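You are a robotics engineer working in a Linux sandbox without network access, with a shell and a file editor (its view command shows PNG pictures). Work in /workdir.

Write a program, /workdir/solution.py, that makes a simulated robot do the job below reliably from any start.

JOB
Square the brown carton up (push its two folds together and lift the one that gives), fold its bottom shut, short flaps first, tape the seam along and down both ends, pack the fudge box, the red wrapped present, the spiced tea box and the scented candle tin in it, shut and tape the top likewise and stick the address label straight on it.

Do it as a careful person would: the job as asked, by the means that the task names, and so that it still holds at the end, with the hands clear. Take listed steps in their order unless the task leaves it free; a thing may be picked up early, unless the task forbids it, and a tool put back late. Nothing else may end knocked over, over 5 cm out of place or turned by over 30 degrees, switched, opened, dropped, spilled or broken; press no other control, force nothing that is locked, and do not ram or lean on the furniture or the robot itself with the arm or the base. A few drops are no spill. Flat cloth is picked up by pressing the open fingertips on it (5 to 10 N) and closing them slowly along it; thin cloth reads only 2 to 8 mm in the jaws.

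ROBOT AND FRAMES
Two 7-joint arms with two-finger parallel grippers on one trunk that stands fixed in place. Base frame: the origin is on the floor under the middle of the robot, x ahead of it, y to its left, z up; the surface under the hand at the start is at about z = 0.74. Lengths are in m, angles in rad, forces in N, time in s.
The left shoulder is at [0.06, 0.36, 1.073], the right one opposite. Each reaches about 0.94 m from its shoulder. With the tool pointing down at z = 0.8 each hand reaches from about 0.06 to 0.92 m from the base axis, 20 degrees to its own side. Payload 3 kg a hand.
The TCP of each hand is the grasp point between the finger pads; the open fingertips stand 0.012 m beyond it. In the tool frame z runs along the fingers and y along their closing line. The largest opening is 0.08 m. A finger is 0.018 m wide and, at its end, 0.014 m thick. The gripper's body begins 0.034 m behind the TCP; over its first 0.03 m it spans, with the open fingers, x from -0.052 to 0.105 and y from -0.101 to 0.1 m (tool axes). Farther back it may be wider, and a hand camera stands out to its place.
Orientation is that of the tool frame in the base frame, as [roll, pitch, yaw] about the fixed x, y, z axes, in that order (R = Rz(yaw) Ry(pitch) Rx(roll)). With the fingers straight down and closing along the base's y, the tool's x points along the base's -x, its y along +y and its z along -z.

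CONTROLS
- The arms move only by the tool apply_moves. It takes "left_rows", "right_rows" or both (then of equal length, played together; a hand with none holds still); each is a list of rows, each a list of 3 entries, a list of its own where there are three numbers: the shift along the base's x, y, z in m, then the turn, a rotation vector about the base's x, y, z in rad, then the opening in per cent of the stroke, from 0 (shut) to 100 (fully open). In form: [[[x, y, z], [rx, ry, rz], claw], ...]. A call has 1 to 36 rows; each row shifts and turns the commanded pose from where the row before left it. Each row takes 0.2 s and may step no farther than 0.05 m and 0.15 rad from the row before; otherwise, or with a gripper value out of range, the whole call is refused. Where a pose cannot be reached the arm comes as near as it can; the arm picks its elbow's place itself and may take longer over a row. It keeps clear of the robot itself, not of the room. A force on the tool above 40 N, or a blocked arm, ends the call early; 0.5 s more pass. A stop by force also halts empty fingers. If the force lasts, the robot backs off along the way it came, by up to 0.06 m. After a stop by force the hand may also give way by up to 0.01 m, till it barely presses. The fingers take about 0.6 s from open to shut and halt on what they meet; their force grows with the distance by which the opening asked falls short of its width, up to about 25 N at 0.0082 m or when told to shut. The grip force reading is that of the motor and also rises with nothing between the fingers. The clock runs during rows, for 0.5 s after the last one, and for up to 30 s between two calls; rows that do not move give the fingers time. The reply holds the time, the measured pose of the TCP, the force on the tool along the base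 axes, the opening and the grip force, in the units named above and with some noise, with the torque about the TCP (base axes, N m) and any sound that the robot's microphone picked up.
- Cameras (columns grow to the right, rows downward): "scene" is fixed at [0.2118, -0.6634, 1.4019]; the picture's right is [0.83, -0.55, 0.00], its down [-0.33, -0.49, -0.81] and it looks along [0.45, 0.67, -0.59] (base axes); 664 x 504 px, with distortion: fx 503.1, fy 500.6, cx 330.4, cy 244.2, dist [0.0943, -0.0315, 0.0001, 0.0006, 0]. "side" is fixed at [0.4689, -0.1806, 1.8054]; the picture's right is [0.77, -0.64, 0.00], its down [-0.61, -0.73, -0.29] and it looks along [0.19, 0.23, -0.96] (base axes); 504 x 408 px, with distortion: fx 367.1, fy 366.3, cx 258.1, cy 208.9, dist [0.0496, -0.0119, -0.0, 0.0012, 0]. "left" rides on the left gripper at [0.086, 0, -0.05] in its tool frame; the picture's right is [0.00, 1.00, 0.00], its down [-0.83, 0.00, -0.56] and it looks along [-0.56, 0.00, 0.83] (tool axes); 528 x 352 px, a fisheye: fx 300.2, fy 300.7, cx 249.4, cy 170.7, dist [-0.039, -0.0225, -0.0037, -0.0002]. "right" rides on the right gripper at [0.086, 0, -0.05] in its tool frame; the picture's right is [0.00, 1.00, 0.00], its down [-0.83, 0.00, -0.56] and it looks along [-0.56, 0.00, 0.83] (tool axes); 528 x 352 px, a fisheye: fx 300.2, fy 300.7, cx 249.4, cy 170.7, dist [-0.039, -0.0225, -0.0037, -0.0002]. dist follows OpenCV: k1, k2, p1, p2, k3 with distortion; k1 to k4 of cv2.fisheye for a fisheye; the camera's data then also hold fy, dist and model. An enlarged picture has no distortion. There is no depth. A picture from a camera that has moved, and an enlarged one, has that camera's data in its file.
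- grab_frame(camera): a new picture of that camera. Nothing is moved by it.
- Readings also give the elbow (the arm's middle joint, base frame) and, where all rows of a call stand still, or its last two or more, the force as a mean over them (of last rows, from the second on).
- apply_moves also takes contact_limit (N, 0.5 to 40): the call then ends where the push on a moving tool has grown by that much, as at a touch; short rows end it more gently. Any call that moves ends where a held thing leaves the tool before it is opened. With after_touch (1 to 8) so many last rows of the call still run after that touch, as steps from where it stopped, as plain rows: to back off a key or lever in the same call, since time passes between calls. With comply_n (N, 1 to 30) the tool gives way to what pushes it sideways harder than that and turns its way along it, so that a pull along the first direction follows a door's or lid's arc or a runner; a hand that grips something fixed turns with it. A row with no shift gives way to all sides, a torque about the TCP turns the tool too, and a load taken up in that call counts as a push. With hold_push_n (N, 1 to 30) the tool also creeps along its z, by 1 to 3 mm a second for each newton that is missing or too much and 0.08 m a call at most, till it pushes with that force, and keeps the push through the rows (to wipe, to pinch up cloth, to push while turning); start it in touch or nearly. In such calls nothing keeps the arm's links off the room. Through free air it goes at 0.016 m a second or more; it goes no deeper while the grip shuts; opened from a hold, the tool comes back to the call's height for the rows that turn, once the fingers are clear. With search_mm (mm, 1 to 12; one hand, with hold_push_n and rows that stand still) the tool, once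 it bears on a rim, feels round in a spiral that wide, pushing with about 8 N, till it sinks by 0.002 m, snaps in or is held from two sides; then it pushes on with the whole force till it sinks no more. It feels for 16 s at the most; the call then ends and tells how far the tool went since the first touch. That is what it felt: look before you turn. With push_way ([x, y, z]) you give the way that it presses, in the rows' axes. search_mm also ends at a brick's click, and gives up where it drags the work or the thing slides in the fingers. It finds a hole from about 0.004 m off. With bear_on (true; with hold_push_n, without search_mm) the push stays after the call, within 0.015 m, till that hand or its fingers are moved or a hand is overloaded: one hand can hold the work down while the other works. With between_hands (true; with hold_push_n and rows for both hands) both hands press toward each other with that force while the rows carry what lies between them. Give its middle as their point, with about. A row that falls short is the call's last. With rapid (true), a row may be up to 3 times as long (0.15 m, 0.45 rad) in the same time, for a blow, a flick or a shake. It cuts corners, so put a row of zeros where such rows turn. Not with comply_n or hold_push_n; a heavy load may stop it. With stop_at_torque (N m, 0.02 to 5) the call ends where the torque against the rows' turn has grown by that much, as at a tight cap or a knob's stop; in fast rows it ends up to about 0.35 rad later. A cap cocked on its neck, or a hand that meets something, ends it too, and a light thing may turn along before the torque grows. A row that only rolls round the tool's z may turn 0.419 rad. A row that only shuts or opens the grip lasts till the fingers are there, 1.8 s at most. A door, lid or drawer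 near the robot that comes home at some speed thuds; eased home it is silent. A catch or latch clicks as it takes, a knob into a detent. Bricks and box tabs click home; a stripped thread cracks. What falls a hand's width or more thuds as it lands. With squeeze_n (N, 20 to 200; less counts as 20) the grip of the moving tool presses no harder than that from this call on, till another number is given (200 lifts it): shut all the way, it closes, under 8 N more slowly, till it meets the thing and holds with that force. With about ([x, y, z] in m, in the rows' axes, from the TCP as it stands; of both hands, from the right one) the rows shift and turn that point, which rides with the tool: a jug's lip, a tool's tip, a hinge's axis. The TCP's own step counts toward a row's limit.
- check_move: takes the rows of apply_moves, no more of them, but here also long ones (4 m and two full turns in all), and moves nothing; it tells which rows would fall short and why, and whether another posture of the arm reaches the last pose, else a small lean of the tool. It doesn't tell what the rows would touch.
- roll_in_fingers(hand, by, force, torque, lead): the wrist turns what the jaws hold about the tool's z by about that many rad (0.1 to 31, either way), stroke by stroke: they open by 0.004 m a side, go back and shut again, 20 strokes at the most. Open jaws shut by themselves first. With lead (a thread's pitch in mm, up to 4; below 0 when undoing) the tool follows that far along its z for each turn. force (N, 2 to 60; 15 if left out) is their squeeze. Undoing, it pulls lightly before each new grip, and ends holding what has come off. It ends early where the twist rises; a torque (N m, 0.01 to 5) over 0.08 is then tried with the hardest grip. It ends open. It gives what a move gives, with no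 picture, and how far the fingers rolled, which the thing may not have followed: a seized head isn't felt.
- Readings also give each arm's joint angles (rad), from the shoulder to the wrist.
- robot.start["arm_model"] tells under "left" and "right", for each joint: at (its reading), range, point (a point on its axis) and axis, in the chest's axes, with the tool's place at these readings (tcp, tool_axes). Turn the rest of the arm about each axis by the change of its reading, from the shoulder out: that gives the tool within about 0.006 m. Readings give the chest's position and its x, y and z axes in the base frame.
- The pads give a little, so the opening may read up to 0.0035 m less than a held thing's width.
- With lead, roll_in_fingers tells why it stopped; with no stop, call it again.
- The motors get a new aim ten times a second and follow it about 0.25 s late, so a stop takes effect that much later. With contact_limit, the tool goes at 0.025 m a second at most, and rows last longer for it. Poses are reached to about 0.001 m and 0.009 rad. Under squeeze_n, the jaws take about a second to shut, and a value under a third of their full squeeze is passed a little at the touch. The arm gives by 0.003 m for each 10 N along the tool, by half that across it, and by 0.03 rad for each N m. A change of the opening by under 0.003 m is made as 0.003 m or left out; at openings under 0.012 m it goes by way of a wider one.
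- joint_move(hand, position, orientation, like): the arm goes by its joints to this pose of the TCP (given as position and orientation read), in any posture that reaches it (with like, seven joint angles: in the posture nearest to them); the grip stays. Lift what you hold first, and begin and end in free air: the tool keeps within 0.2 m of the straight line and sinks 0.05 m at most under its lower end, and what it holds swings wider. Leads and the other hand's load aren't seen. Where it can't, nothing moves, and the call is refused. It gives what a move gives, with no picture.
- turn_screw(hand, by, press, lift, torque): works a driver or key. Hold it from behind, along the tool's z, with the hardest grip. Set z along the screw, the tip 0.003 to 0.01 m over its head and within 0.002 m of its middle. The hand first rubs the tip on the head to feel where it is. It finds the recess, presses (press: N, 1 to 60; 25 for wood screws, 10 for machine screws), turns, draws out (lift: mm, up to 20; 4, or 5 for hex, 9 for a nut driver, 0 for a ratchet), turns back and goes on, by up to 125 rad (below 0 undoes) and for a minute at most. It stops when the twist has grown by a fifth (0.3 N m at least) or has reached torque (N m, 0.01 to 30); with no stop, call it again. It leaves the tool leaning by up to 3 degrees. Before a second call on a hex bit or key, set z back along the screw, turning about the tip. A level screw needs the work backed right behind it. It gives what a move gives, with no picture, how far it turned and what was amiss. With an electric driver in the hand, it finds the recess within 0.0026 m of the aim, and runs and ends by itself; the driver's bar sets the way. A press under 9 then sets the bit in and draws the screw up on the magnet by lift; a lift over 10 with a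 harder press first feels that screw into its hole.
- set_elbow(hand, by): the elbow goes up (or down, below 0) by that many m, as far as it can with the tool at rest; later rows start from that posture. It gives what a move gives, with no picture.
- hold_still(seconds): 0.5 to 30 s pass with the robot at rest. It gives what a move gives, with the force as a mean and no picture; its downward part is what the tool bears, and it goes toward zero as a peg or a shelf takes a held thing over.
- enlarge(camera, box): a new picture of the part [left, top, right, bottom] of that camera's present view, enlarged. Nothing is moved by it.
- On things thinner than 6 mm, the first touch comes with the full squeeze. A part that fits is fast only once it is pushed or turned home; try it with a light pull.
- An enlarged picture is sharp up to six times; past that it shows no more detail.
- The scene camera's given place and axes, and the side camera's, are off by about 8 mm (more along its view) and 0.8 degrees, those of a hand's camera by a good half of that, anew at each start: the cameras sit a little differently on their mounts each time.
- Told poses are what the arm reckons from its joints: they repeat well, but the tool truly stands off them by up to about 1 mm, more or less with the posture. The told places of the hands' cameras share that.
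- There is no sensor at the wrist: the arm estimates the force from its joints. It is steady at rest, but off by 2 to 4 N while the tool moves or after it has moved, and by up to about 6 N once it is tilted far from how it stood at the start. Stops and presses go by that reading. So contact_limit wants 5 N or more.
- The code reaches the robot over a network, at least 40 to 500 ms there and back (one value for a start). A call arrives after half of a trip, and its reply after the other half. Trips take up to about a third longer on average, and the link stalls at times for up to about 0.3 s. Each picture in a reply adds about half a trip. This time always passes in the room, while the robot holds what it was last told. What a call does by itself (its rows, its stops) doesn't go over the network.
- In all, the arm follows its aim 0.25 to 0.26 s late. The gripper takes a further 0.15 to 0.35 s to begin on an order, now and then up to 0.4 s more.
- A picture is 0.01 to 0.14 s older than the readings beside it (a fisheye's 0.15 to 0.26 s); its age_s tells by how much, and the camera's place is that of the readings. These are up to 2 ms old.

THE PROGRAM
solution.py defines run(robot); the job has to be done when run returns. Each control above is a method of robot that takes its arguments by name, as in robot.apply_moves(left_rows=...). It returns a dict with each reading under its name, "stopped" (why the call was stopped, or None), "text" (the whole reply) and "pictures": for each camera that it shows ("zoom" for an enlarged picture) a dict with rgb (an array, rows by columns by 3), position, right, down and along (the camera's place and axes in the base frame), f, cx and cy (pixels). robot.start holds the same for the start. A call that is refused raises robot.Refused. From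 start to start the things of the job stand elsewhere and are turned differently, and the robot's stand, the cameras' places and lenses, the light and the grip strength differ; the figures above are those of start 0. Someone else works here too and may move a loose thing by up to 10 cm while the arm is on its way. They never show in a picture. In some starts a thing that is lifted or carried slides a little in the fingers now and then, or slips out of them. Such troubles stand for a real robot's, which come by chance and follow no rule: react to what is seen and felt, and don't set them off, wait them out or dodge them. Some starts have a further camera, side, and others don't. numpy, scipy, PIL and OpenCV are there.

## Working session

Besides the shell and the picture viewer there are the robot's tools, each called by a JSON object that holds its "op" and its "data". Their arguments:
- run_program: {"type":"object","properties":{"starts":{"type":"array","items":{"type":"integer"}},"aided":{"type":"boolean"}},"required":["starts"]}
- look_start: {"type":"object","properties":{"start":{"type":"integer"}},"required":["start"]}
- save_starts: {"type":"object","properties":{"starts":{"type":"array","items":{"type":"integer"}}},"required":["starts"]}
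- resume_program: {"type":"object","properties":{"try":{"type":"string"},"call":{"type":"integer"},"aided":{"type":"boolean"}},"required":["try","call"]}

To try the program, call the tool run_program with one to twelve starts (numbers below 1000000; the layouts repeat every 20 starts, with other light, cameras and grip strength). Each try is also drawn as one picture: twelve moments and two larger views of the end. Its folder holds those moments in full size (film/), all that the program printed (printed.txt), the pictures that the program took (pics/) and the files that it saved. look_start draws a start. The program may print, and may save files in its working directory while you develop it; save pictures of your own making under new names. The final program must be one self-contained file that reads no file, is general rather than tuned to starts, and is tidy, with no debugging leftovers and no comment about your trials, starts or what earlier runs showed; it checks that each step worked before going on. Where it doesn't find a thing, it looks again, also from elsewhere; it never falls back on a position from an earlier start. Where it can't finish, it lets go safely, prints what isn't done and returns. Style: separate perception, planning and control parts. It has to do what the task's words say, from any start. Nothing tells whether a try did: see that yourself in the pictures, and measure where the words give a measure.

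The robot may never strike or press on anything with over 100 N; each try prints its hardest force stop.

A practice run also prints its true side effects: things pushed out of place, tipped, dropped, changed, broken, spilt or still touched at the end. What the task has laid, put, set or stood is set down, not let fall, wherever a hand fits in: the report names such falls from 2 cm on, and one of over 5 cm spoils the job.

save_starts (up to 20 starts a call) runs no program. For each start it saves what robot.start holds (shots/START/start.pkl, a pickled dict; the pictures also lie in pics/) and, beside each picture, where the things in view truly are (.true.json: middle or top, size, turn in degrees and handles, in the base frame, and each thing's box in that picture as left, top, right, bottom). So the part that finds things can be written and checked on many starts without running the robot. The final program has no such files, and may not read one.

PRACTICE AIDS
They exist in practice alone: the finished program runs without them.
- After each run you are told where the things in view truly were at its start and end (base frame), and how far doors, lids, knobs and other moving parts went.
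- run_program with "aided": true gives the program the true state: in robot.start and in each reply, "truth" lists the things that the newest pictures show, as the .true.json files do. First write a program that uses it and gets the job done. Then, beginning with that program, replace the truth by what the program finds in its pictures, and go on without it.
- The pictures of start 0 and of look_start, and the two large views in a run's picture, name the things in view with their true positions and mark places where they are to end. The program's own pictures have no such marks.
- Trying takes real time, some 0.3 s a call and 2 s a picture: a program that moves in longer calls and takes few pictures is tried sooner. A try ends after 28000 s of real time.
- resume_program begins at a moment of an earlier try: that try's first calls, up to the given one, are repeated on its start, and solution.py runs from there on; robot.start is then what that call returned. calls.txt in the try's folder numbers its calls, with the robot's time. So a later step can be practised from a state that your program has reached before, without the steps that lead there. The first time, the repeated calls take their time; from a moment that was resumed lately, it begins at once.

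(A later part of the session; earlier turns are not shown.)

{"op": "run_program", "data": {"starts": [38,39,40,41,42,43,44,45], "aided": true}}

```text
start 38: the program ran to its end; ended at 789 s after 378 calls; force stops 0; side effects: none; picture: runs/070_start38/film.png
truly, at the start (base frame, m): brown carton middle [0.616, -0.059, 0.742], turned -63.0 degrees; fudge box middle [0.64, 0.199, 0.761], turned 4.0 degrees; brown carton inside top [0.576, -0.079, 0.818], turned -63.0 degrees; red wrapped present middle [0.533, 0.283, 0.763], turned 6.0 degrees; spiced tea box middle [0.633, 0.291, 0.765], turned 9.0 degrees; scented candle tin middle [0.543, 0.189, 0.764], turned -84.0 degrees; address label middle [0.778, 0.179, 0.815], turned -64.0 degrees; plywood mat middle [0.588, 0.24, 0.743], turned -84.0 degrees; brown carton back bottom flap middle [0.605, -0.233, 0.751], turned to 0.0 degrees (shut 90.0, open 0.0); brown carton front bottom flap middle [0.537, -0.099, 0.742], turned to 0.0 degrees (shut 90.0, open 0.0); brown carton back wall middle [0.684, -0.192, 0.751], turned to 178.0 degrees (shut 90.0, open 0.0); brown carton left bottom flap middle [0.524, -0.066, 0.748], turned to 0.0 degrees (shut 90.0, open 0.0); brown carton left wall middle [0.6, -0.028, 0.748], turned to 2.0 degrees (shut 90.0, open 0.0); sponge middle [0.28, 0.588, 0.876]; brown carton back top flap middle [0.763, -0.152, 0.751], turned to 0.0 degrees (shut 90.0, open 0.0); brown carton front top flap middle [0.695, -0.018, 0.742], turned to 0.0 degrees (shut 90.0, open 0.0)
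truly, at the end (base frame, m): brown carton middle [0.594, 0.002, 0.792], turned -7.0 degrees; fudge box middle [0.651, -0.091, 0.762], turned -97.0 degrees; brown carton inside top [0.585, -0.074, 0.748], turned -7.0 degrees; red wrapped present middle [0.516, -0.074, 0.764], turned -97.0 degrees; spiced tea box middle [0.585, -0.099, 0.762], turned -97.0 degrees; scented candle tin middle [0.593, -0.035, 0.762], turned 179.0 degrees; address label middle [0.778, 0.179, 0.815], turned -64.0 degrees; brown carton front top flap middle [0.591, -0.022, 0.873], turned to 39.0 degrees (shut 90.0, open 0.0); brown carton back top flap middle [0.584, -0.128, 0.873], turned to 38.8 degrees (shut 90.0, open 0.0); brown carton left top flap middle [0.515, -0.065, 0.84], turned to 88.2 degrees (shut 90.0, open 0.0); brown carton right top flap middle [0.661, -0.085, 0.84], turned to 88.2 degrees (shut 90.0, open 0.0); brown carton back wall middle [0.581, -0.151, 0.792], turned to 92.2 degrees (shut 90.0, open 0.0); brown carton left wall middle [0.476, -0.062, 0.792], turned to 87.8 degrees (shut 90.0, open 0.0); brown carton left bottom flap middle [0.515, -0.065, 0.745], turned to 89.7 degrees (shut 90.0, open 0.0); brown carton front bottom flap middle [0.589, -0.036, 0.742], turned to 90.0 degrees (shut 90.0, open 0.0); brown carton back bottom flap middle [0.586, -0.113, 0.742], turned to 90.0 degrees (shut 90.0, open 0.0)
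truly, parts that move: brown carton back bottom flap turns from 90 (shut) to 0 (open) degrees: 0 at the start, -61.9 to 90.3 on the way, 90 at the end; brown carton front bottom flap turns from 90 (shut) to 0 (open) degrees: 0 at the start, -78.1 to 90.3 on the way, 90 at the end; brown carton back wall turns from 90 (shut) to 0 (open) degrees: 178 at the start, 45 to 178 on the way, 92.2 at the end; brown carton left bottom flap turns from 90 (shut) to 0 (open) degrees: 0 at the start, 0 to 122.1 on the way, 89.7 at the end; brown carton left wall turns from 90 (shut) to 0 (open) degrees: 2 at the start, 2 to 135 on the way, 87.8 at the end; brown carton back top flap turns from 90 (shut) to 0 (open) degrees: 0 at the start, -62.7 to 90.3 on the way, 38.8 at the end; brown carton front top flap turns from 90 (shut) to 0 (open) degrees: 0 at the start, -78.2 to 90.3 on the way, 39 at the end; brown carton left top flap turns from 90 (shut) to 0 (open) degrees: 0 at the start, -63.1 to 124.6 on the way, 88.2 at the end
Trouble: a move was stopped: stopped in row 5 (right hand): the held thing left the tool; the commanded pose i
Fault: the tape gun is not in the hand
Trouble: the tape gun was not found
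Fault: the tape gun is not in the hand
Trouble: the tape gun was not found
Fault: the tape gun is not in the hand
Trouble: the tape gun was not found
Trouble: the tape gun was not found
Fault: there is no tape on the seam and the near end and the far end
Trouble: the tape gun was not found
Fault: the tape gun is not in the hand
Trouble: the tape gun was not found
Fault: the tape gun is not in the hand
Trouble: the tape gun was not found
Fault: the tape gun is not in the hand
Trouble: the tape gun is not in the hand
Fault: there is no tape on the seam and the near end and the far end
Trouble: the tape gun was not found
Fault: the tape gun is not in the hand
Trouble: the tape gun was not found
Fault: the tape gun is not in the hand
Trouble: the tape gun was not found
Fault: the tape gun is not in the hand
Trouble: the tape gun is not in the hand
Fault: there is no tape on the seam and the near end and the far end
Trouble('there is no tape on the seam and the near end and the far end')

start 39: the program ran to its end; ended at 741 s after 315 calls; force stops 0; side effects: none; picture: runs/070_start39/film.png
truly, at the start (base frame, m): brown carton middle [0.664, -0.072, 0.742], turned -104.0 degrees; fudge box middle [0.627, 0.199, 0.761], turned -2.0 degrees; brown carton inside top [0.62, -0.061, 0.818], turned -104.0 degrees; red wrapped present middle [0.529, 0.293, 0.763], turned 0.0 degrees; spiced tea box middle [0.629, 0.291, 0.765], turned 3.0 degrees; scented candle tin middle [0.529, 0.199, 0.764], turned -90.0 degrees; address label middle [0.733, 0.212, 0.815], turned -89.0 degrees; brown carton back wall middle [0.626, -0.217, 0.751], turned to 178.0 degrees (shut 90.0, open 0.0); plywood mat middle [0.579, 0.245, 0.743], turned -90.0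 degrees; brown carton back bottom flap middle [0.54, -0.195, 0.751], turned to 0.0 degrees (shut 90.0, open 0.0); brown carton back top flap middle [0.712, -0.239, 0.751], turned to 0.0 degrees (shut 90.0, open 0.0); red tape gun middle [0.624, -0.418, 0.769], turned 11.0 degrees; brown carton front bottom flap middle [0.577, -0.05, 0.742], turned to 0.0 degrees (shut 90.0, open 0.0); brown carton left wall middle [0.672, -0.038, 0.748], turned to 2.0 degrees (shut 90.0, open 0.0); brown carton front top flap middle [0.75, -0.094, 0.742], turned to 0.0 degrees (shut 90.0, open 0.0); brown carton left bottom flap middle [0.59, -0.017, 0.748], turned to 0.0 degrees (shut 90.0, open 0.0)
truly, at the end (base frame, m): brown carton middle [0.597, -0.012, 0.792], turned -10.0 degrees; fudge box middle [0.653, -0.103, 0.762], turned -101.0 degrees; brown carton inside top [0.584, -0.088, 0.748], turned -10.0 degrees; red wrapped present middle [0.519, -0.078, 0.764], turned -101.0 degrees; spiced tea box middle [0.583, -0.109, 0.762], turned -101.0 degrees; scented candle tin middle [0.594, -0.046, 0.762], turned 170.0 degrees; address label middle [0.592, -0.054, 0.845], turned -100.0 degrees; brown carton back top flap middle [0.583, -0.127, 0.843], turned to 90.2 degrees (shut 90.0, open 0.0); brown carton front top flap middle [0.591, -0.05, 0.843], turned to 90.3 degrees (shut 90.0, open 0.0); brown carton left top flap middle [0.515, -0.074, 0.839], turned to 90.0 degrees (shut 90.0, open 0.0); brown carton right top flap middle [0.659, -0.103, 0.839], turned to 90.0 degrees (shut 90.0, open 0.0); brown carton back wall middle [0.576, -0.165, 0.792], turned to 92.4 degrees (shut 90.0, open 0.0); brown carton left wall middle [0.477, -0.069, 0.792], turned to 87.6 degrees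 (shut 90.0, open 0.0); brown carton right wall middle [0.697, -0.108, 0.792], turned to 87.6 degrees (shut 90.0, open 0.0); brown carton left bottom flap middle [0.515, -0.074, 0.745], turned to 89.7 degrees (shut 90.0, open 0.0); brown carton back bottom flap middle [0.583, -0.127, 0.742], turned to 90.0 degrees (shut 90.0, open 0.0)
truly, parts that move: brown carton back wall turns from 90 (shut) to 0 (open) degrees: 178 at the start, 45 to 178 on the way, 92.4 at the end; brown carton back bottom flap turns from 90 (shut) to 0 (open) degrees: 0 at the start, -62.2 to 90.3 on the way, 90 at the end; brown carton back top flap turns from 90 (shut) to 0 (open) degrees: 0 at the start, -62.9 to 90.3 on the way, 90.2 at the end; brown carton front bottom flap turns from 90 (shut) to 0 (open) degrees: 0 at the start, -78.3 to 90.3 on the way, 90 at the end; brown carton left wall turns from 90 (shut) to 0 (open) degrees: 2 at the start, 2 to 135 on the way, 87.6 at the end; brown carton front top flap turns from 90 (shut) to 0 (open) degrees: 0 at the start, -79.6 to 90.3 on the way, 90.3 at the end; brown carton left bottom flap turns from 90 (shut) to 0 (open) degrees: 0 at the start, 0 to 124.2 on the way, 89.7 at the end; brown carton right bottom flap turns from 90 (shut) to 0 (open) degrees: -0 at the start, -0 to 121.1 on the way, 89.7 at the end
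Trouble: a move was stopped: stopped in row 7 (right hand): the held thing left the tool; the commanded pose i
Fault: the tape gun is not in the hand

start 40: the program ran to its end; ended at 520 s after 225 calls; force stops 0; side effects: none; picture: runs/070_start40/film.png
truly, at the start (base frame, m): brown carton middle [0.653, -0.055, 0.742], turned -70.0 degrees; fudge box middle [0.62, 0.207, 0.761], turned -6.0 degrees; brown carton inside top [0.611, -0.07, 0.818], turned -70.0 degrees; red wrapped present middle [0.528, 0.307, 0.763], turned -4.0 degrees; spiced tea box middle [0.628, 0.299, 0.765], turned -1.0 degrees; scented candle tin middle [0.522, 0.213, 0.764], turned -94.0 degrees; address label middle [0.736, 0.219, 0.815], turned -101.0 degrees; brown carton back bottom flap middle [0.622, -0.226, 0.751], turned to 0.0 degrees (shut 90.0, open 0.0); brown carton front bottom flap middle [0.57, -0.086, 0.742], turned to 0.0 degrees (shut 90.0, open 0.0); brown carton left bottom flap middle [0.561, -0.052, 0.748], turned to 0.0 degrees (shut 90.0, open 0.0); brown carton back wall middle [0.705, -0.195, 0.751], turned to 178.0 degrees (shut 90.0, open 0.0); brown carton left wall middle [0.641, -0.022, 0.748], turned to 2.0 degrees (shut 90.0, open 0.0); plywood mat middle [0.575, 0.256, 0.743], turned -94.0 degrees; brown carton back top flap middle [0.789, -0.164, 0.751], turned to 0.0 degrees (shut 90.0, open 0.0); brown carton front top flap middle [0.736, -0.024, 0.742], turned to 0.0 degrees (shut 90.0, open 0.0); brown carton left top flap middle [0.72, 0.008, 0.748], turned to 0.0 degrees (shut 90.0, open 0.0)
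truly, at the end (base frame, m): brown carton middle [0.613, 0.012, 0.866], turned 174.0 degrees; fudge box middle [0.62, 0.207, 0.761], turned -6.0 degrees; brown carton inside top [0.605, -0.064, 0.911], turned 174.0 degrees; red wrapped present middle [0.528, 0.307, 0.763], turned -4.0 degrees; spiced tea box middle [0.628, 0.299, 0.765], turned -1.0 degrees; scented candle tin middle [0.522, 0.213, 0.764], turned -94.0 degrees; address label middle [0.736, 0.219, 0.815], turned -101.0 degrees; brown carton back bottom flap middle [0.598, -0.117, 0.947], turned to 38.1 degrees (shut 90.0, open 0.0); brown carton front bottom flap middle [0.611, -0.011, 0.947], turned to 37.8 degrees (shut 90.0, open 0.0); brown carton right bottom flap middle [0.531, -0.057, 0.916], turned to 86.1 degrees (shut 90.0, open 0.0); brown carton left bottom flap middle [0.678, -0.072, 0.916], turned to 86.1 degrees (shut 90.0, open 0.0); brown carton back wall middle [0.596, -0.141, 0.866], turned to 90.4 degrees (shut 90.0, open 0.0); brown carton right wall middle [0.493, -0.052, 0.866], turned to 89.6 degrees (shut 90.0, open 0.0); brown carton left wall middle [0.716, -0.076, 0.866], turned to 89.6 degrees (shut 90.0, open 0.0)
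truly, parts that move: brown carton back bottom flap turns from 90 (shut) to 0 (open) degrees: 0 at the start, -62.8 to 90.3 on the way, 38.1 at the end; brown carton front bottom flap turns from 90 (shut) to 0 (open) degrees: 0 at the start, -79.2 to 90.3 on the way, 37.8 at the end; brown carton left bottom flap turns from 90 (shut) to 0 (open) degrees: 0 at the start, 0 to 125 on the way, 86.1 at the end; brown carton back wall turns from 90 (shut) to 0 (open) degrees: 178 at the start, 45 to 178 on the way, 90.4 at the end; brown carton left wall turns from 90 (shut) to 0 (open) degrees: 2 at the start, 2 to 135 on the way, 89.6 at the end; brown carton back top flap turns from 90 (shut) to 0 (open) degrees: 0 at the start, -1.8 to 0.6 on the way, 0.1 at the end; brown carton front top flap turns from 90 (shut) to 0 (open) degrees: 0 at the start, 0 to 3.7 on the way, 2.6 at the end; brown carton left top flap turns from 90 (shut) to 0 (open) degrees: 0 at the start, 0 to 0 on the way, -0 at the end
Trouble: a move was stopped: stopped in row 14 (right hand): the held thing left the tool; the commanded pose 
Fault: the tape gun is not in the hand
Trouble: the tape gun was not found
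Fault: the tape gun is not in the hand
Trouble: the tape gun was not found
Fault: the tape gun is not in the hand
Trouble: the tape gun was not found
Trouble: the tape gun was not found
Fault: the flaps did not stay shut
Trouble: the tape gun was not found
Fault: the tape gun is not in the hand
Trouble: the tape gun was not found
Fault: the tape gun is not in the hand
Trouble: the tape gun was not found
Fault: the tape gun is not in the hand
Trouble: the tape gun is not in the hand
Fault: the flaps did not stay shut
Trouble: the tape gun was not found
Fault: the tape gun is not in the hand
Trouble: the tape gun was not found
Fault: the tape gun is not in the hand
Trouble: the tape gun was not found
Fault: the tape gun is not in the hand
Trouble: the tape gun is not in the hand
Fault: there is no tape on the seam and the near end and the far end
Trouble('there is no tape on the seam and the near end and the far end')

start 41: the program ran to its end; ended at 721 s after 309 calls; force stops 0; side effects: none; picture: runs/070_start41/film.png
truly, at the start (base frame, m): brown carton middle [0.631, -0.094, 0.742], turned -76.0 degrees; fudge box middle [0.65, 0.204, 0.761], turned 5.0 degrees; brown carton inside top [0.588, -0.104, 0.818], turned -76.0 degrees; red wrapped present middle [0.54, 0.284, 0.763], turned 7.0 degrees; spiced tea box middle [0.64, 0.296, 0.765], turned 10.0 degrees; scented candle tin middle [0.552, 0.191, 0.764], turned -83.0 degrees; address label middle [0.764, 0.203, 0.815], turned -104.0 degrees; brown carton back bottom flap middle [0.581, -0.261, 0.751], turned to 0.0 degrees (shut 90.0, open 0.0); brown carton back wall middle [0.667, -0.239, 0.751], turned to 178.0 degrees (shut 90.0, open 0.0); brown carton right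 bottom flap middle [0.593, -0.294, 0.744], turned to -0.0 degrees (shut 90.0, open 0.0); brown carton front bottom flap middle [0.545, -0.115, 0.742], turned to 0.0 degrees (shut 90.0, open 0.0); brown carton left bottom flap middle [0.54, -0.08, 0.748], turned to 0.0 degrees (shut 90.0, open 0.0); brown carton left wall middle [0.623, -0.06, 0.748], turned to 2.0 degrees (shut 90.0, open 0.0); brown carton back top flap middle [0.753, -0.218, 0.751], turned to 0.0 degrees (shut 90.0, open 0.0); plywood mat middle [0.596, 0.243, 0.743], turned -83.0 degrees; red tape gun middle [0.649, -0.42, 0.769], turned 10.0 degrees
truly, at the end (base frame, m): brown carton middle [0.595, -0.008, 0.792], turned -11.0 degrees; fudge box middle [0.647, -0.097, 0.762], turned -101.0 degrees; brown carton inside top [0.58, -0.083, 0.748], turned -11.0 degrees; red wrapped present middle [0.514, -0.072, 0.764], turned -98.0 degrees; spiced tea box middle [0.578, -0.104, 0.762], turned -101.0 degrees; scented candle tin middle [0.59, -0.041, 0.762], turned 177.0 degrees; address label middle [0.589, -0.047, 0.845], turned -101.0 degrees; brown carton back top flap middle [0.578, -0.122, 0.843], turned to 90.2 degrees (shut 90.0, open 0.0); brown carton front top flap middle [0.587, -0.045, 0.843], turned to 90.3 degrees (shut 90.0, open 0.0); brown carton left top flap middle [0.511, -0.068, 0.839], turned to 90.0 degrees (shut 90.0, open 0.0); brown carton right top flap middle [0.655, -0.099, 0.839], turned to 90.0 degrees (shut 90.0, open 0.0); brown carton back wall middle [0.571, -0.16, 0.792], turned to 92.3 degrees (shut 90.0, open 0.0); brown carton left wall middle [0.473, -0.062, 0.792], turned to 87.7 degrees (shut 90.0, open 0.0); brown carton left bottom flap middle [0.511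, -0.068, 0.745], turned to 89.7 degrees (shut 90.0, open 0.0); brown carton back bottom flap middle [0.578, -0.122, 0.742], turned to 90.0 degrees (shut 90.0, open 0.0); brown carton front bottom flap middle [0.587, -0.045, 0.742], turned to 90.0 degrees (shut 90.0, open 0.0)
truly, parts that move: brown carton back bottom flap turns from 90 (shut) to 0 (open) degrees: 0 at the start, -62.2 to 90.3 on the way, 90 at the end; brown carton back wall turns from 90 (shut) to 0 (open) degrees: 178 at the start, 45.5 to 178 on the way, 92.3 at the end; brown carton right bottom flap turns from 90 (shut) to 0 (open) degrees: -0 at the start, -0 to 122.9 on the way, 89.7 at the end; brown carton front bottom flap turns from 90 (shut) to 0 (open) degrees: 0 at the start, -79.8 to 90.3 on the way, 90 at the end; brown carton left bottom flap turns from 90 (shut) to 0 (open) degrees: 0 at the start, 0 to 124.2 on the way, 89.7 at the end; brown carton left wall turns from 90 (shut) to 0 (open) degrees: 2 at the start, 2 to 134.5 on the way, 87.7 at the end; brown carton back top flap turns from 90 (shut) to 0 (open) degrees: 0 at the start, -61.8 to 90.3 on the way, 90.2 at the end; brown carton left top flap turns from 90 (shut) to 0 (open) degrees: 0 at the start, -64.3 to 125.6 on the way, 90 at the end

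start 42: the program ran to its end; ended at 798 s after 301 calls; force stops 0; side effects: none; picture: runs/070_start42/film.png
truly, at the start (base frame, m): brown carton middle [0.658, -0.061, 0.742], turned -83.0 degrees; fudge box middle [0.624, 0.208, 0.761], turned -3.0 degrees; brown carton inside top [0.614, -0.066, 0.818], turned -83.0 degrees; red wrapped present middle [0.529, 0.304, 0.763], turned -1.0 degrees; spiced tea box middle [0.629, 0.3, 0.765], turned 2.0 degrees; scented candle tin middle [0.527, 0.21, 0.764], turned -91.0 degrees; address label middle [0.76, 0.195, 0.815], turned -74.0 degrees; brown carton back wall middle [0.675, -0.21, 0.751], turned to 178.0 degrees (shut 90.0, open 0.0); plywood mat middle [0.578, 0.255, 0.743], turned -91.0 degrees; brown carton left wall middle [0.654, -0.026, 0.748], turned to 2.0 degrees (shut 90.0, open 0.0); brown carton back top flap middle [0.764, -0.2, 0.751], turned to 0.0 degrees (shut 90.0, open 0.0); brown carton back bottom flap middle [0.587, -0.22, 0.751], turned to 0.0 degrees (shut 90.0, open 0.0); brown carton front top flap middle [0.747, -0.051, 0.742], turned to 0.0 degrees (shut 90.0, open 0.0); brown carton right wall middle [0.679, -0.245, 0.744], turned to 2.0 degrees (shut 90.0, open 0.0); brown carton front bottom flap middle [0.57, -0.071, 0.742], turned to 0.0 degrees (shut 90.0, open 0.0); brown carton left top flap middle [0.739, -0.017, 0.748], turned to 0.0 degrees (shut 90.0, open 0.0)
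truly, at the end (base frame, m): brown carton middle [0.594, -0.011, 0.792], turned -11.0 degrees; fudge box middle [0.649, -0.101, 0.762], turned -99.0 degrees; brown carton inside top [0.58, -0.086, 0.748], turned -11.0 degrees; red wrapped present middle [0.515, -0.077, 0.764], turned -99.0 degrees; spiced tea box middle [0.577, -0.111, 0.762], turned -100.0 degrees; scented candle tin middle [0.59, -0.043, 0.762], turned 168.0 degrees; address label middle [0.585, -0.05, 0.845], turned -100.0 degrees; brown carton back top flap middle [0.578, -0.125, 0.843], turned to 90.2 degrees (shut 90.0, open 0.0); brown carton front top flap middle [0.587, -0.048, 0.843], turned to 90.3 degrees (shut 90.0, open 0.0); brown carton left top flap middle [0.51, -0.072, 0.839], turned to 90.0 degrees (shut 90.0, open 0.0); brown carton right top flap middle [0.655, -0.101, 0.839], turned to 90.0 degrees (shut 90.0, open 0.0); brown carton back wall middle [0.571, -0.163, 0.792], turned to 92.0 degrees (shut 90.0, open 0.0); brown carton left wall middle [0.473, -0.067, 0.792], turned to 88.0 degrees (shut 90.0, open 0.0); brown carton right wall middle [0.693, -0.107, 0.792], turned to 88.0 degrees (shut 90.0, open 0.0); brown carton left bottom flap middle [0.51, -0.072, 0.745], turned to 89.7 degrees (shut 90.0, open 0.0); brown carton back bottom flap middle [0.578, -0.125, 0.742], turned to 90.0 degrees (shut 90.0, open 0.0)
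truly, parts that move: brown carton back wall turns from 90 (shut) to 0 (open) degrees: 178 at the start, 45 to 178 on the way, 92 at the end; brown carton left wall turns from 90 (shut) to 0 (open) degrees: 2 at the start, 2 to 135 on the way, 88 at the end; brown carton back top flap turns from 90 (shut) to 0 (open) degrees: 0 at the start, -62.9 to 90.3 on the way, 90.2 at the end; brown carton back bottom flap turns from 90 (shut) to 0 (open) degrees: 0 at the start, -62.3 to 90.3 on the way, 90 at the end; brown carton front top flap turns from 90 (shut) to 0 (open) degrees: 0 at the start, -79.7 to 90.3 on the way, 90.3 at the end; brown carton right wall turns from 90 (shut) to 0 (open) degrees: 2 at the start, 2 to 135 on the way, 88 at the end; brown carton front bottom flap turns from 90 (shut) to 0 (open) degrees: 0 at the start, -78.4 to 90.3 on the way, 90 at the end; brown carton left top flap turns from 90 (shut) to 0 (open) degrees: 0 at the start, -63.7 to 125.8 on the way, 90 at the end

start 43: the program ran to its end; ended at 793 s after 357 calls; force stops 0; side effects: none; picture: runs/070_start43/film.png
truly, at the start (base frame, m): brown carton middle [0.643, -0.07, 0.742], turned -95.0 degrees; fudge box middle [0.635, 0.2, 0.761], turned -9.0 degrees; brown carton inside top [0.599, -0.067, 0.818], turned -95.0 degrees; red wrapped present middle [0.549, 0.305, 0.763], turned -7.0 degrees; spiced tea box middle [0.648, 0.291, 0.765], turned -4.0 degrees; scented candle tin middle [0.538, 0.212, 0.764], turned -97.0 degrees; address label middle [0.77, 0.196, 0.815], turned -85.0 degrees; brown carton back bottom flap middle [0.542, -0.212, 0.751], turned to 0.0 degrees (shut 90.0, open 0.0); brown carton back wall middle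 [0.63, -0.22, 0.751], turned to 178.0 degrees (shut 90.0, open 0.0); brown carton right bottom flap middle [0.543, -0.247, 0.744], turned to -0.0 degrees (shut 90.0, open 0.0); brown carton right wall middle [0.627, -0.255, 0.744], turned to 2.0 degrees (shut 90.0, open 0.0); brown carton front bottom flap middle [0.555, -0.063, 0.742], turned to 0.0 degrees (shut 90.0, open 0.0); plywood mat middle [0.593, 0.251, 0.743], turned -97.0 degrees; brown carton left bottom flap middle [0.562, -0.028, 0.748], turned to 0.0 degrees (shut 90.0, open 0.0); brown carton left wall middle [0.646, -0.035, 0.748], turned to 2.0 degrees (shut 90.0, open 0.0); brown carton back top flap middle [0.719, -0.227, 0.751], turned to 0.0 degrees (shut 90.0, open 0.0)
truly, at the end (base frame, m): brown carton middle [0.594, -0.013, 0.792], turned -11.0 degrees; fudge box middle [0.645, -0.106, 0.762], turned -101.0 degrees; brown carton inside top [0.58, -0.088, 0.748], turned -11.0 degrees; red wrapped present middle [0.517, -0.079, 0.764], turned -101.0 degrees; spiced tea box middle [0.578, -0.112, 0.762], turned -101.0 degrees; scented candle tin middle [0.591, -0.046, 0.762], turned 161.0 degrees; address label middle [0.587, -0.054, 0.845], turned -101.0 degrees; brown carton back top flap middle [0.578, -0.127, 0.843], turned to 90.2 degrees (shut 90.0, open 0.0); brown carton front top flap middle [0.587, -0.05, 0.843], turned to 90.3 degrees (shut 90.0, open 0.0); brown carton left top flap middle [0.511, -0.073, 0.839], turned to 90.0 degrees (shut 90.0, open 0.0); brown carton right top flap middle [0.655, -0.104, 0.839], turned to 90.0 degrees (shut 90.0, open 0.0); brown carton back wall middle [0.571, -0.165, 0.792], turned to 92.4 degrees (shut 90.0, open 0.0); brown carton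 left wall middle [0.473, -0.067, 0.792], turned to 87.6 degrees (shut 90.0, open 0.0); brown carton right wall middle [0.692, -0.11, 0.792], turned to 87.6 degrees (shut 90.0, open 0.0); brown carton left bottom flap middle [0.511, -0.073, 0.745], turned to 89.7 degrees (shut 90.0, open 0.0); brown carton back bottom flap middle [0.578, -0.127, 0.742], turned to 90.0 degrees (shut 90.0, open 0.0)
truly, parts that move: brown carton back bottom flap turns from 90 (shut) to 0 (open) degrees: 0 at the start, -62.6 to 90.3 on the way, 90 at the end; brown carton back wall turns from 90 (shut) to 0 (open) degrees: 178 at the start, 45 to 178 on the way, 92.4 at the end; brown carton right bottom flap turns from 90 (shut) to 0 (open) degrees: -0 at the start, -0 to 124.7 on the way, 89.7 at the end; brown carton right wall turns from 90 (shut) to 0 (open) degrees: 2 at the start, 2 to 135 on the way, 87.6 at the end; brown carton front bottom flap turns from 90 (shut) to 0 (open) degrees: 0 at the start, -79.4 to 90.3 on the way, 90 at the end; brown carton left bottom flap turns from 90 (shut) to 0 (open) degrees: 0 at the start, 0 to 124.6 on the way, 89.7 at the end; brown carton left wall turns from 90 (shut) to 0 (open) degrees: 2 at the start, 2 to 135 on the way, 87.6 at the end; brown carton back top flap turns from 90 (shut) to 0 (open) degrees: 0 at the start, -62.3 to 90.3 on the way, 90.2 at the end
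Trouble: the address label was not found
Fault: the label is not on the carton

start 44: the program ran to its end; ended at 756 s after 297 calls; force stops 0; side effects: none; picture: runs/070_start44/film.png
truly, at the start (base frame, m): brown carton middle [0.634, -0.049, 0.742], turned -101.0 degrees; fudge box middle [0.63, 0.202, 0.761], turned -14.0 degrees; brown carton inside top [0.59, -0.041, 0.818], turned -101.0 degrees; red wrapped present middle [0.553, 0.314, 0.763], turned -12.0 degrees; spiced tea box middle [0.651, 0.292, 0.765], turned -9.0 degrees; scented candle tin middle [0.534, 0.222, 0.764], turned -102.0 degrees; address label middle [0.763, 0.218, 0.815], turned -95.0 degrees; brown carton back bottom flap middle [0.517, -0.179, 0.751], turned to 0.0 degrees (shut 90.0, open 0.0); plywood mat middle [0.592, 0.257, 0.743], turned -102.0 degrees; brown carton right bottom flap middle [0.514, -0.214, 0.744], turned to -0.0 degrees (shut 90.0, open 0.0); brown carton front bottom flap middle [0.547, -0.032, 0.742], turned to 0.0 degrees (shut 90.0, open 0.0); brown carton back wall middle [0.604, -0.196, 0.751], turned to 178.0 degrees (shut 90.0, open 0.0); brown carton left bottom flap middle [0.558, 0.002, 0.748], turned to 0.0 degrees (shut 90.0, open 0.0); brown carton right wall middle [0.597, -0.231, 0.744], turned to 2.0 degrees (shut 90.0, open 0.0); brown carton left wall middle [0.641, -0.015, 0.748], turned to 2.0 degrees (shut 90.0, open 0.0); brown carton back top flap middle [0.691, -0.214, 0.751], turned to 0.0 degrees (shut 90.0, open 0.0)
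truly, at the end (base frame, m): brown carton middle [0.596, -0.007, 0.792], turned -11.0 degrees; fudge box middle [0.649, -0.097, 0.762], turned -102.0 degrees; brown carton inside top [0.581, -0.083, 0.748], turned -11.0 degrees; red wrapped present middle [0.52, -0.072, 0.764], turned -97.0 degrees; spiced tea box middle [0.582, -0.105, 0.762], turned -101.0 degrees; scented candle tin middle [0.592, -0.04, 0.762], turned 159.0 degrees; address label middle [0.588, -0.047, 0.845], turned -101.0 degrees; brown carton back top flap middle [0.58, -0.122, 0.843], turned to 90.2 degrees (shut 90.0, open 0.0); brown carton front top flap middle [0.589, -0.045, 0.843], turned to 90.3 degrees (shut 90.0, open 0.0); brown carton left top flap middle [0.512, -0.068, 0.839], turned to 90.0 degrees (shut 90.0, open 0.0); brown carton right top flap middle [0.656, -0.098, 0.839], turned to 90.0 degrees (shut 90.0, open 0.0); brown carton back wall middle [0.573, -0.159, 0.792], turned to 92.4 degrees (shut 90.0, open 0.0); brown carton left wall middle [0.474, -0.063, 0.792], turned to 87.6 degrees (shut 90.0, open 0.0); brown carton right wall middle [0.694, -0.104, 0.792], turned to 87.6 degrees (shut 90.0, open 0.0); brown carton left bottom flap middle [0.512, -0.068, 0.745], turned to 89.7 degrees (shut 90.0, open 0.0); brown carton back bottom flap middle [0.58, -0.122, 0.742], turned to 90.0 degrees (shut 90.0, open 0.0)
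truly, parts that move: brown carton back bottom flap turns from 90 (shut) to 0 (open) degrees: 0 at the start, -61.9 to 90.3 on the way, 90 at the end; brown carton right bottom flap turns from 90 (shut) to 0 (open) degrees: -0 at the start, -0 to 124.2 on the way, 89.7 at the end; brown carton front bottom flap turns from 90 (shut) to 0 (open) degrees: 0 at the start, -79.7 to 90.3 on the way, 90 at the end; brown carton back wall turns from 90 (shut) to 0 (open) degrees: 178 at the start, 45 to 178 on the way, 92.4 at the end; brown carton left bottom flap turns from 90 (shut) to 0 (open) degrees: 0 at the start, 0 to 123.4 on the way, 89.7 at the end; brown carton right wall turns from 90 (shut) to 0 (open) degrees: 2 at the start, 2 to 135 on the way, 87.6 at the end; brown carton left wall turns from 90 (shut) to 0 (open) degrees: 2 at the start, 2 to 135 on the way, 87.6 at the end; brown carton back top flap turns from 90 (shut) to 0 (open) degrees: 0 at the start, -63 to 90.3 on the way, 90.2 at the end

start 45: the program ran to its end; ended at 681 s after 301 calls; force stops 0; side effects: none; picture: runs/070_start45/film.png
truly, at the start (base frame, m): brown carton middle [0.651, -0.068, 0.742], turned -91.0 degrees; fudge box middle [0.633, 0.206, 0.761], turned 1.0 degrees; brown carton inside top [0.606, -0.067, 0.818], turned -91.0 degrees; red wrapped present middle [0.53, 0.295, 0.763], turned 3.0 degrees; spiced tea box middle [0.63, 0.298, 0.765], turned 6.0 degrees; scented candle tin middle [0.535, 0.201, 0.764], turned -87.0 degrees; address label middle [0.74, 0.208, 0.815], turned -93.0 degrees; brown carton back bottom flap middle [0.56, -0.216, 0.751], turned to 0.0 degrees (shut 90.0, open 0.0); brown carton right bottom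 flap middle [0.563, -0.251, 0.744], turned to -0.0 degrees (shut 90.0, open 0.0); brown carton front bottom flap middle [0.562, -0.066, 0.742], turned to 0.0 degrees (shut 90.0, open 0.0); brown carton back wall middle [0.649, -0.218, 0.751], turned to 178.0 degrees (shut 90.0, open 0.0); brown carton left bottom flap middle [0.566, -0.031, 0.748], turned to 0.0 degrees (shut 90.0, open 0.0); plywood mat middle [0.582, 0.249, 0.743], turned -87.0 degrees; brown carton left wall middle [0.651, -0.033, 0.748], turned to 2.0 degrees (shut 90.0, open 0.0); label feeder middle [0.766, 0.206, 0.777], turned -93.0 degrees; brown carton back top flap middle [0.737, -0.219, 0.751], turned to 0.0 degrees (shut 90.0, open 0.0)
truly, at the end (base frame, m): brown carton middle [0.595, -0.01, 0.792], turned -10.0 degrees; fudge box middle [0.647, -0.101, 0.762], turned -102.0 degrees; brown carton inside top [0.581, -0.086, 0.748], turned -10.0 degrees; red wrapped present middle [0.519, -0.08, 0.764], turned -103.0 degrees; spiced tea box middle [0.579, -0.111, 0.762], turned -101.0 degrees; scented candle tin middle [0.59, -0.043, 0.762], turned 173.0 degrees; address label middle [0.587, -0.05, 0.845], turned -100.0 degrees; brown carton front top flap middle [0.588, -0.048, 0.843], turned to 90.3 degrees (shut 90.0, open 0.0); brown carton back top flap middle [0.58, -0.125, 0.843], turned to 90.2 degrees (shut 90.0, open 0.0); brown carton left top flap middle [0.512, -0.072, 0.839], turned to 90.0 degrees (shut 90.0, open 0.0); brown carton right top flap middle [0.656, -0.101, 0.839], turned to 90.0 degrees (shut 90.0, open 0.0); brown carton back wall middle [0.573, -0.163, 0.792], turned to 92.5 degrees (shut 90.0, open 0.0); brown carton left wall middle [0.474, -0.067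, 0.792], turned to 87.5 degrees (shut 90.0, open 0.0); brown carton right wall middle [0.694, -0.107, 0.792], turned to 87.5 degrees (shut 90.0, open 0.0); brown carton left bottom flap middle [0.512, -0.072, 0.745], turned to 89.7 degrees (shut 90.0, open 0.0); brown carton front bottom flap middle [0.588, -0.048, 0.742], turned to 90.0 degrees (shut 90.0, open 0.0)
truly, parts that move: brown carton back bottom flap turns from 90 (shut) to 0 (open) degrees: 0 at the start, -62.2 to 90.3 on the way, 90 at the end; brown carton right bottom flap turns from 90 (shut) to 0 (open) degrees: -0 at the start, -0 to 123.3 on the way, 89.7 at the end; brown carton front bottom flap turns from 90 (shut) to 0 (open) degrees: 0 at the start, -78.2 to 90.3 on the way, 90 at the end; brown carton back wall turns from 90 (shut) to 0 (open) degrees: 178 at the start, 45 to 178 on the way, 92.5 at the end; brown carton left bottom flap turns from 90 (shut) to 0 (open) degrees: 0 at the start, 0 to 123.3 on the way, 89.7 at the end; brown carton left wall turns from 90 (shut) to 0 (open) degrees: 2 at the start, 2 to 135 on the way, 87.5 at the end; brown carton back top flap turns from 90 (shut) to 0 (open) degrees: 0 at the start, -62.8 to 90.3 on the way, 90.2 at the end; brown carton right wall turns from 90 (shut) to 0 (open) degrees: 2 at the start, 2 to 100 on the way, 87.5 at the end
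```

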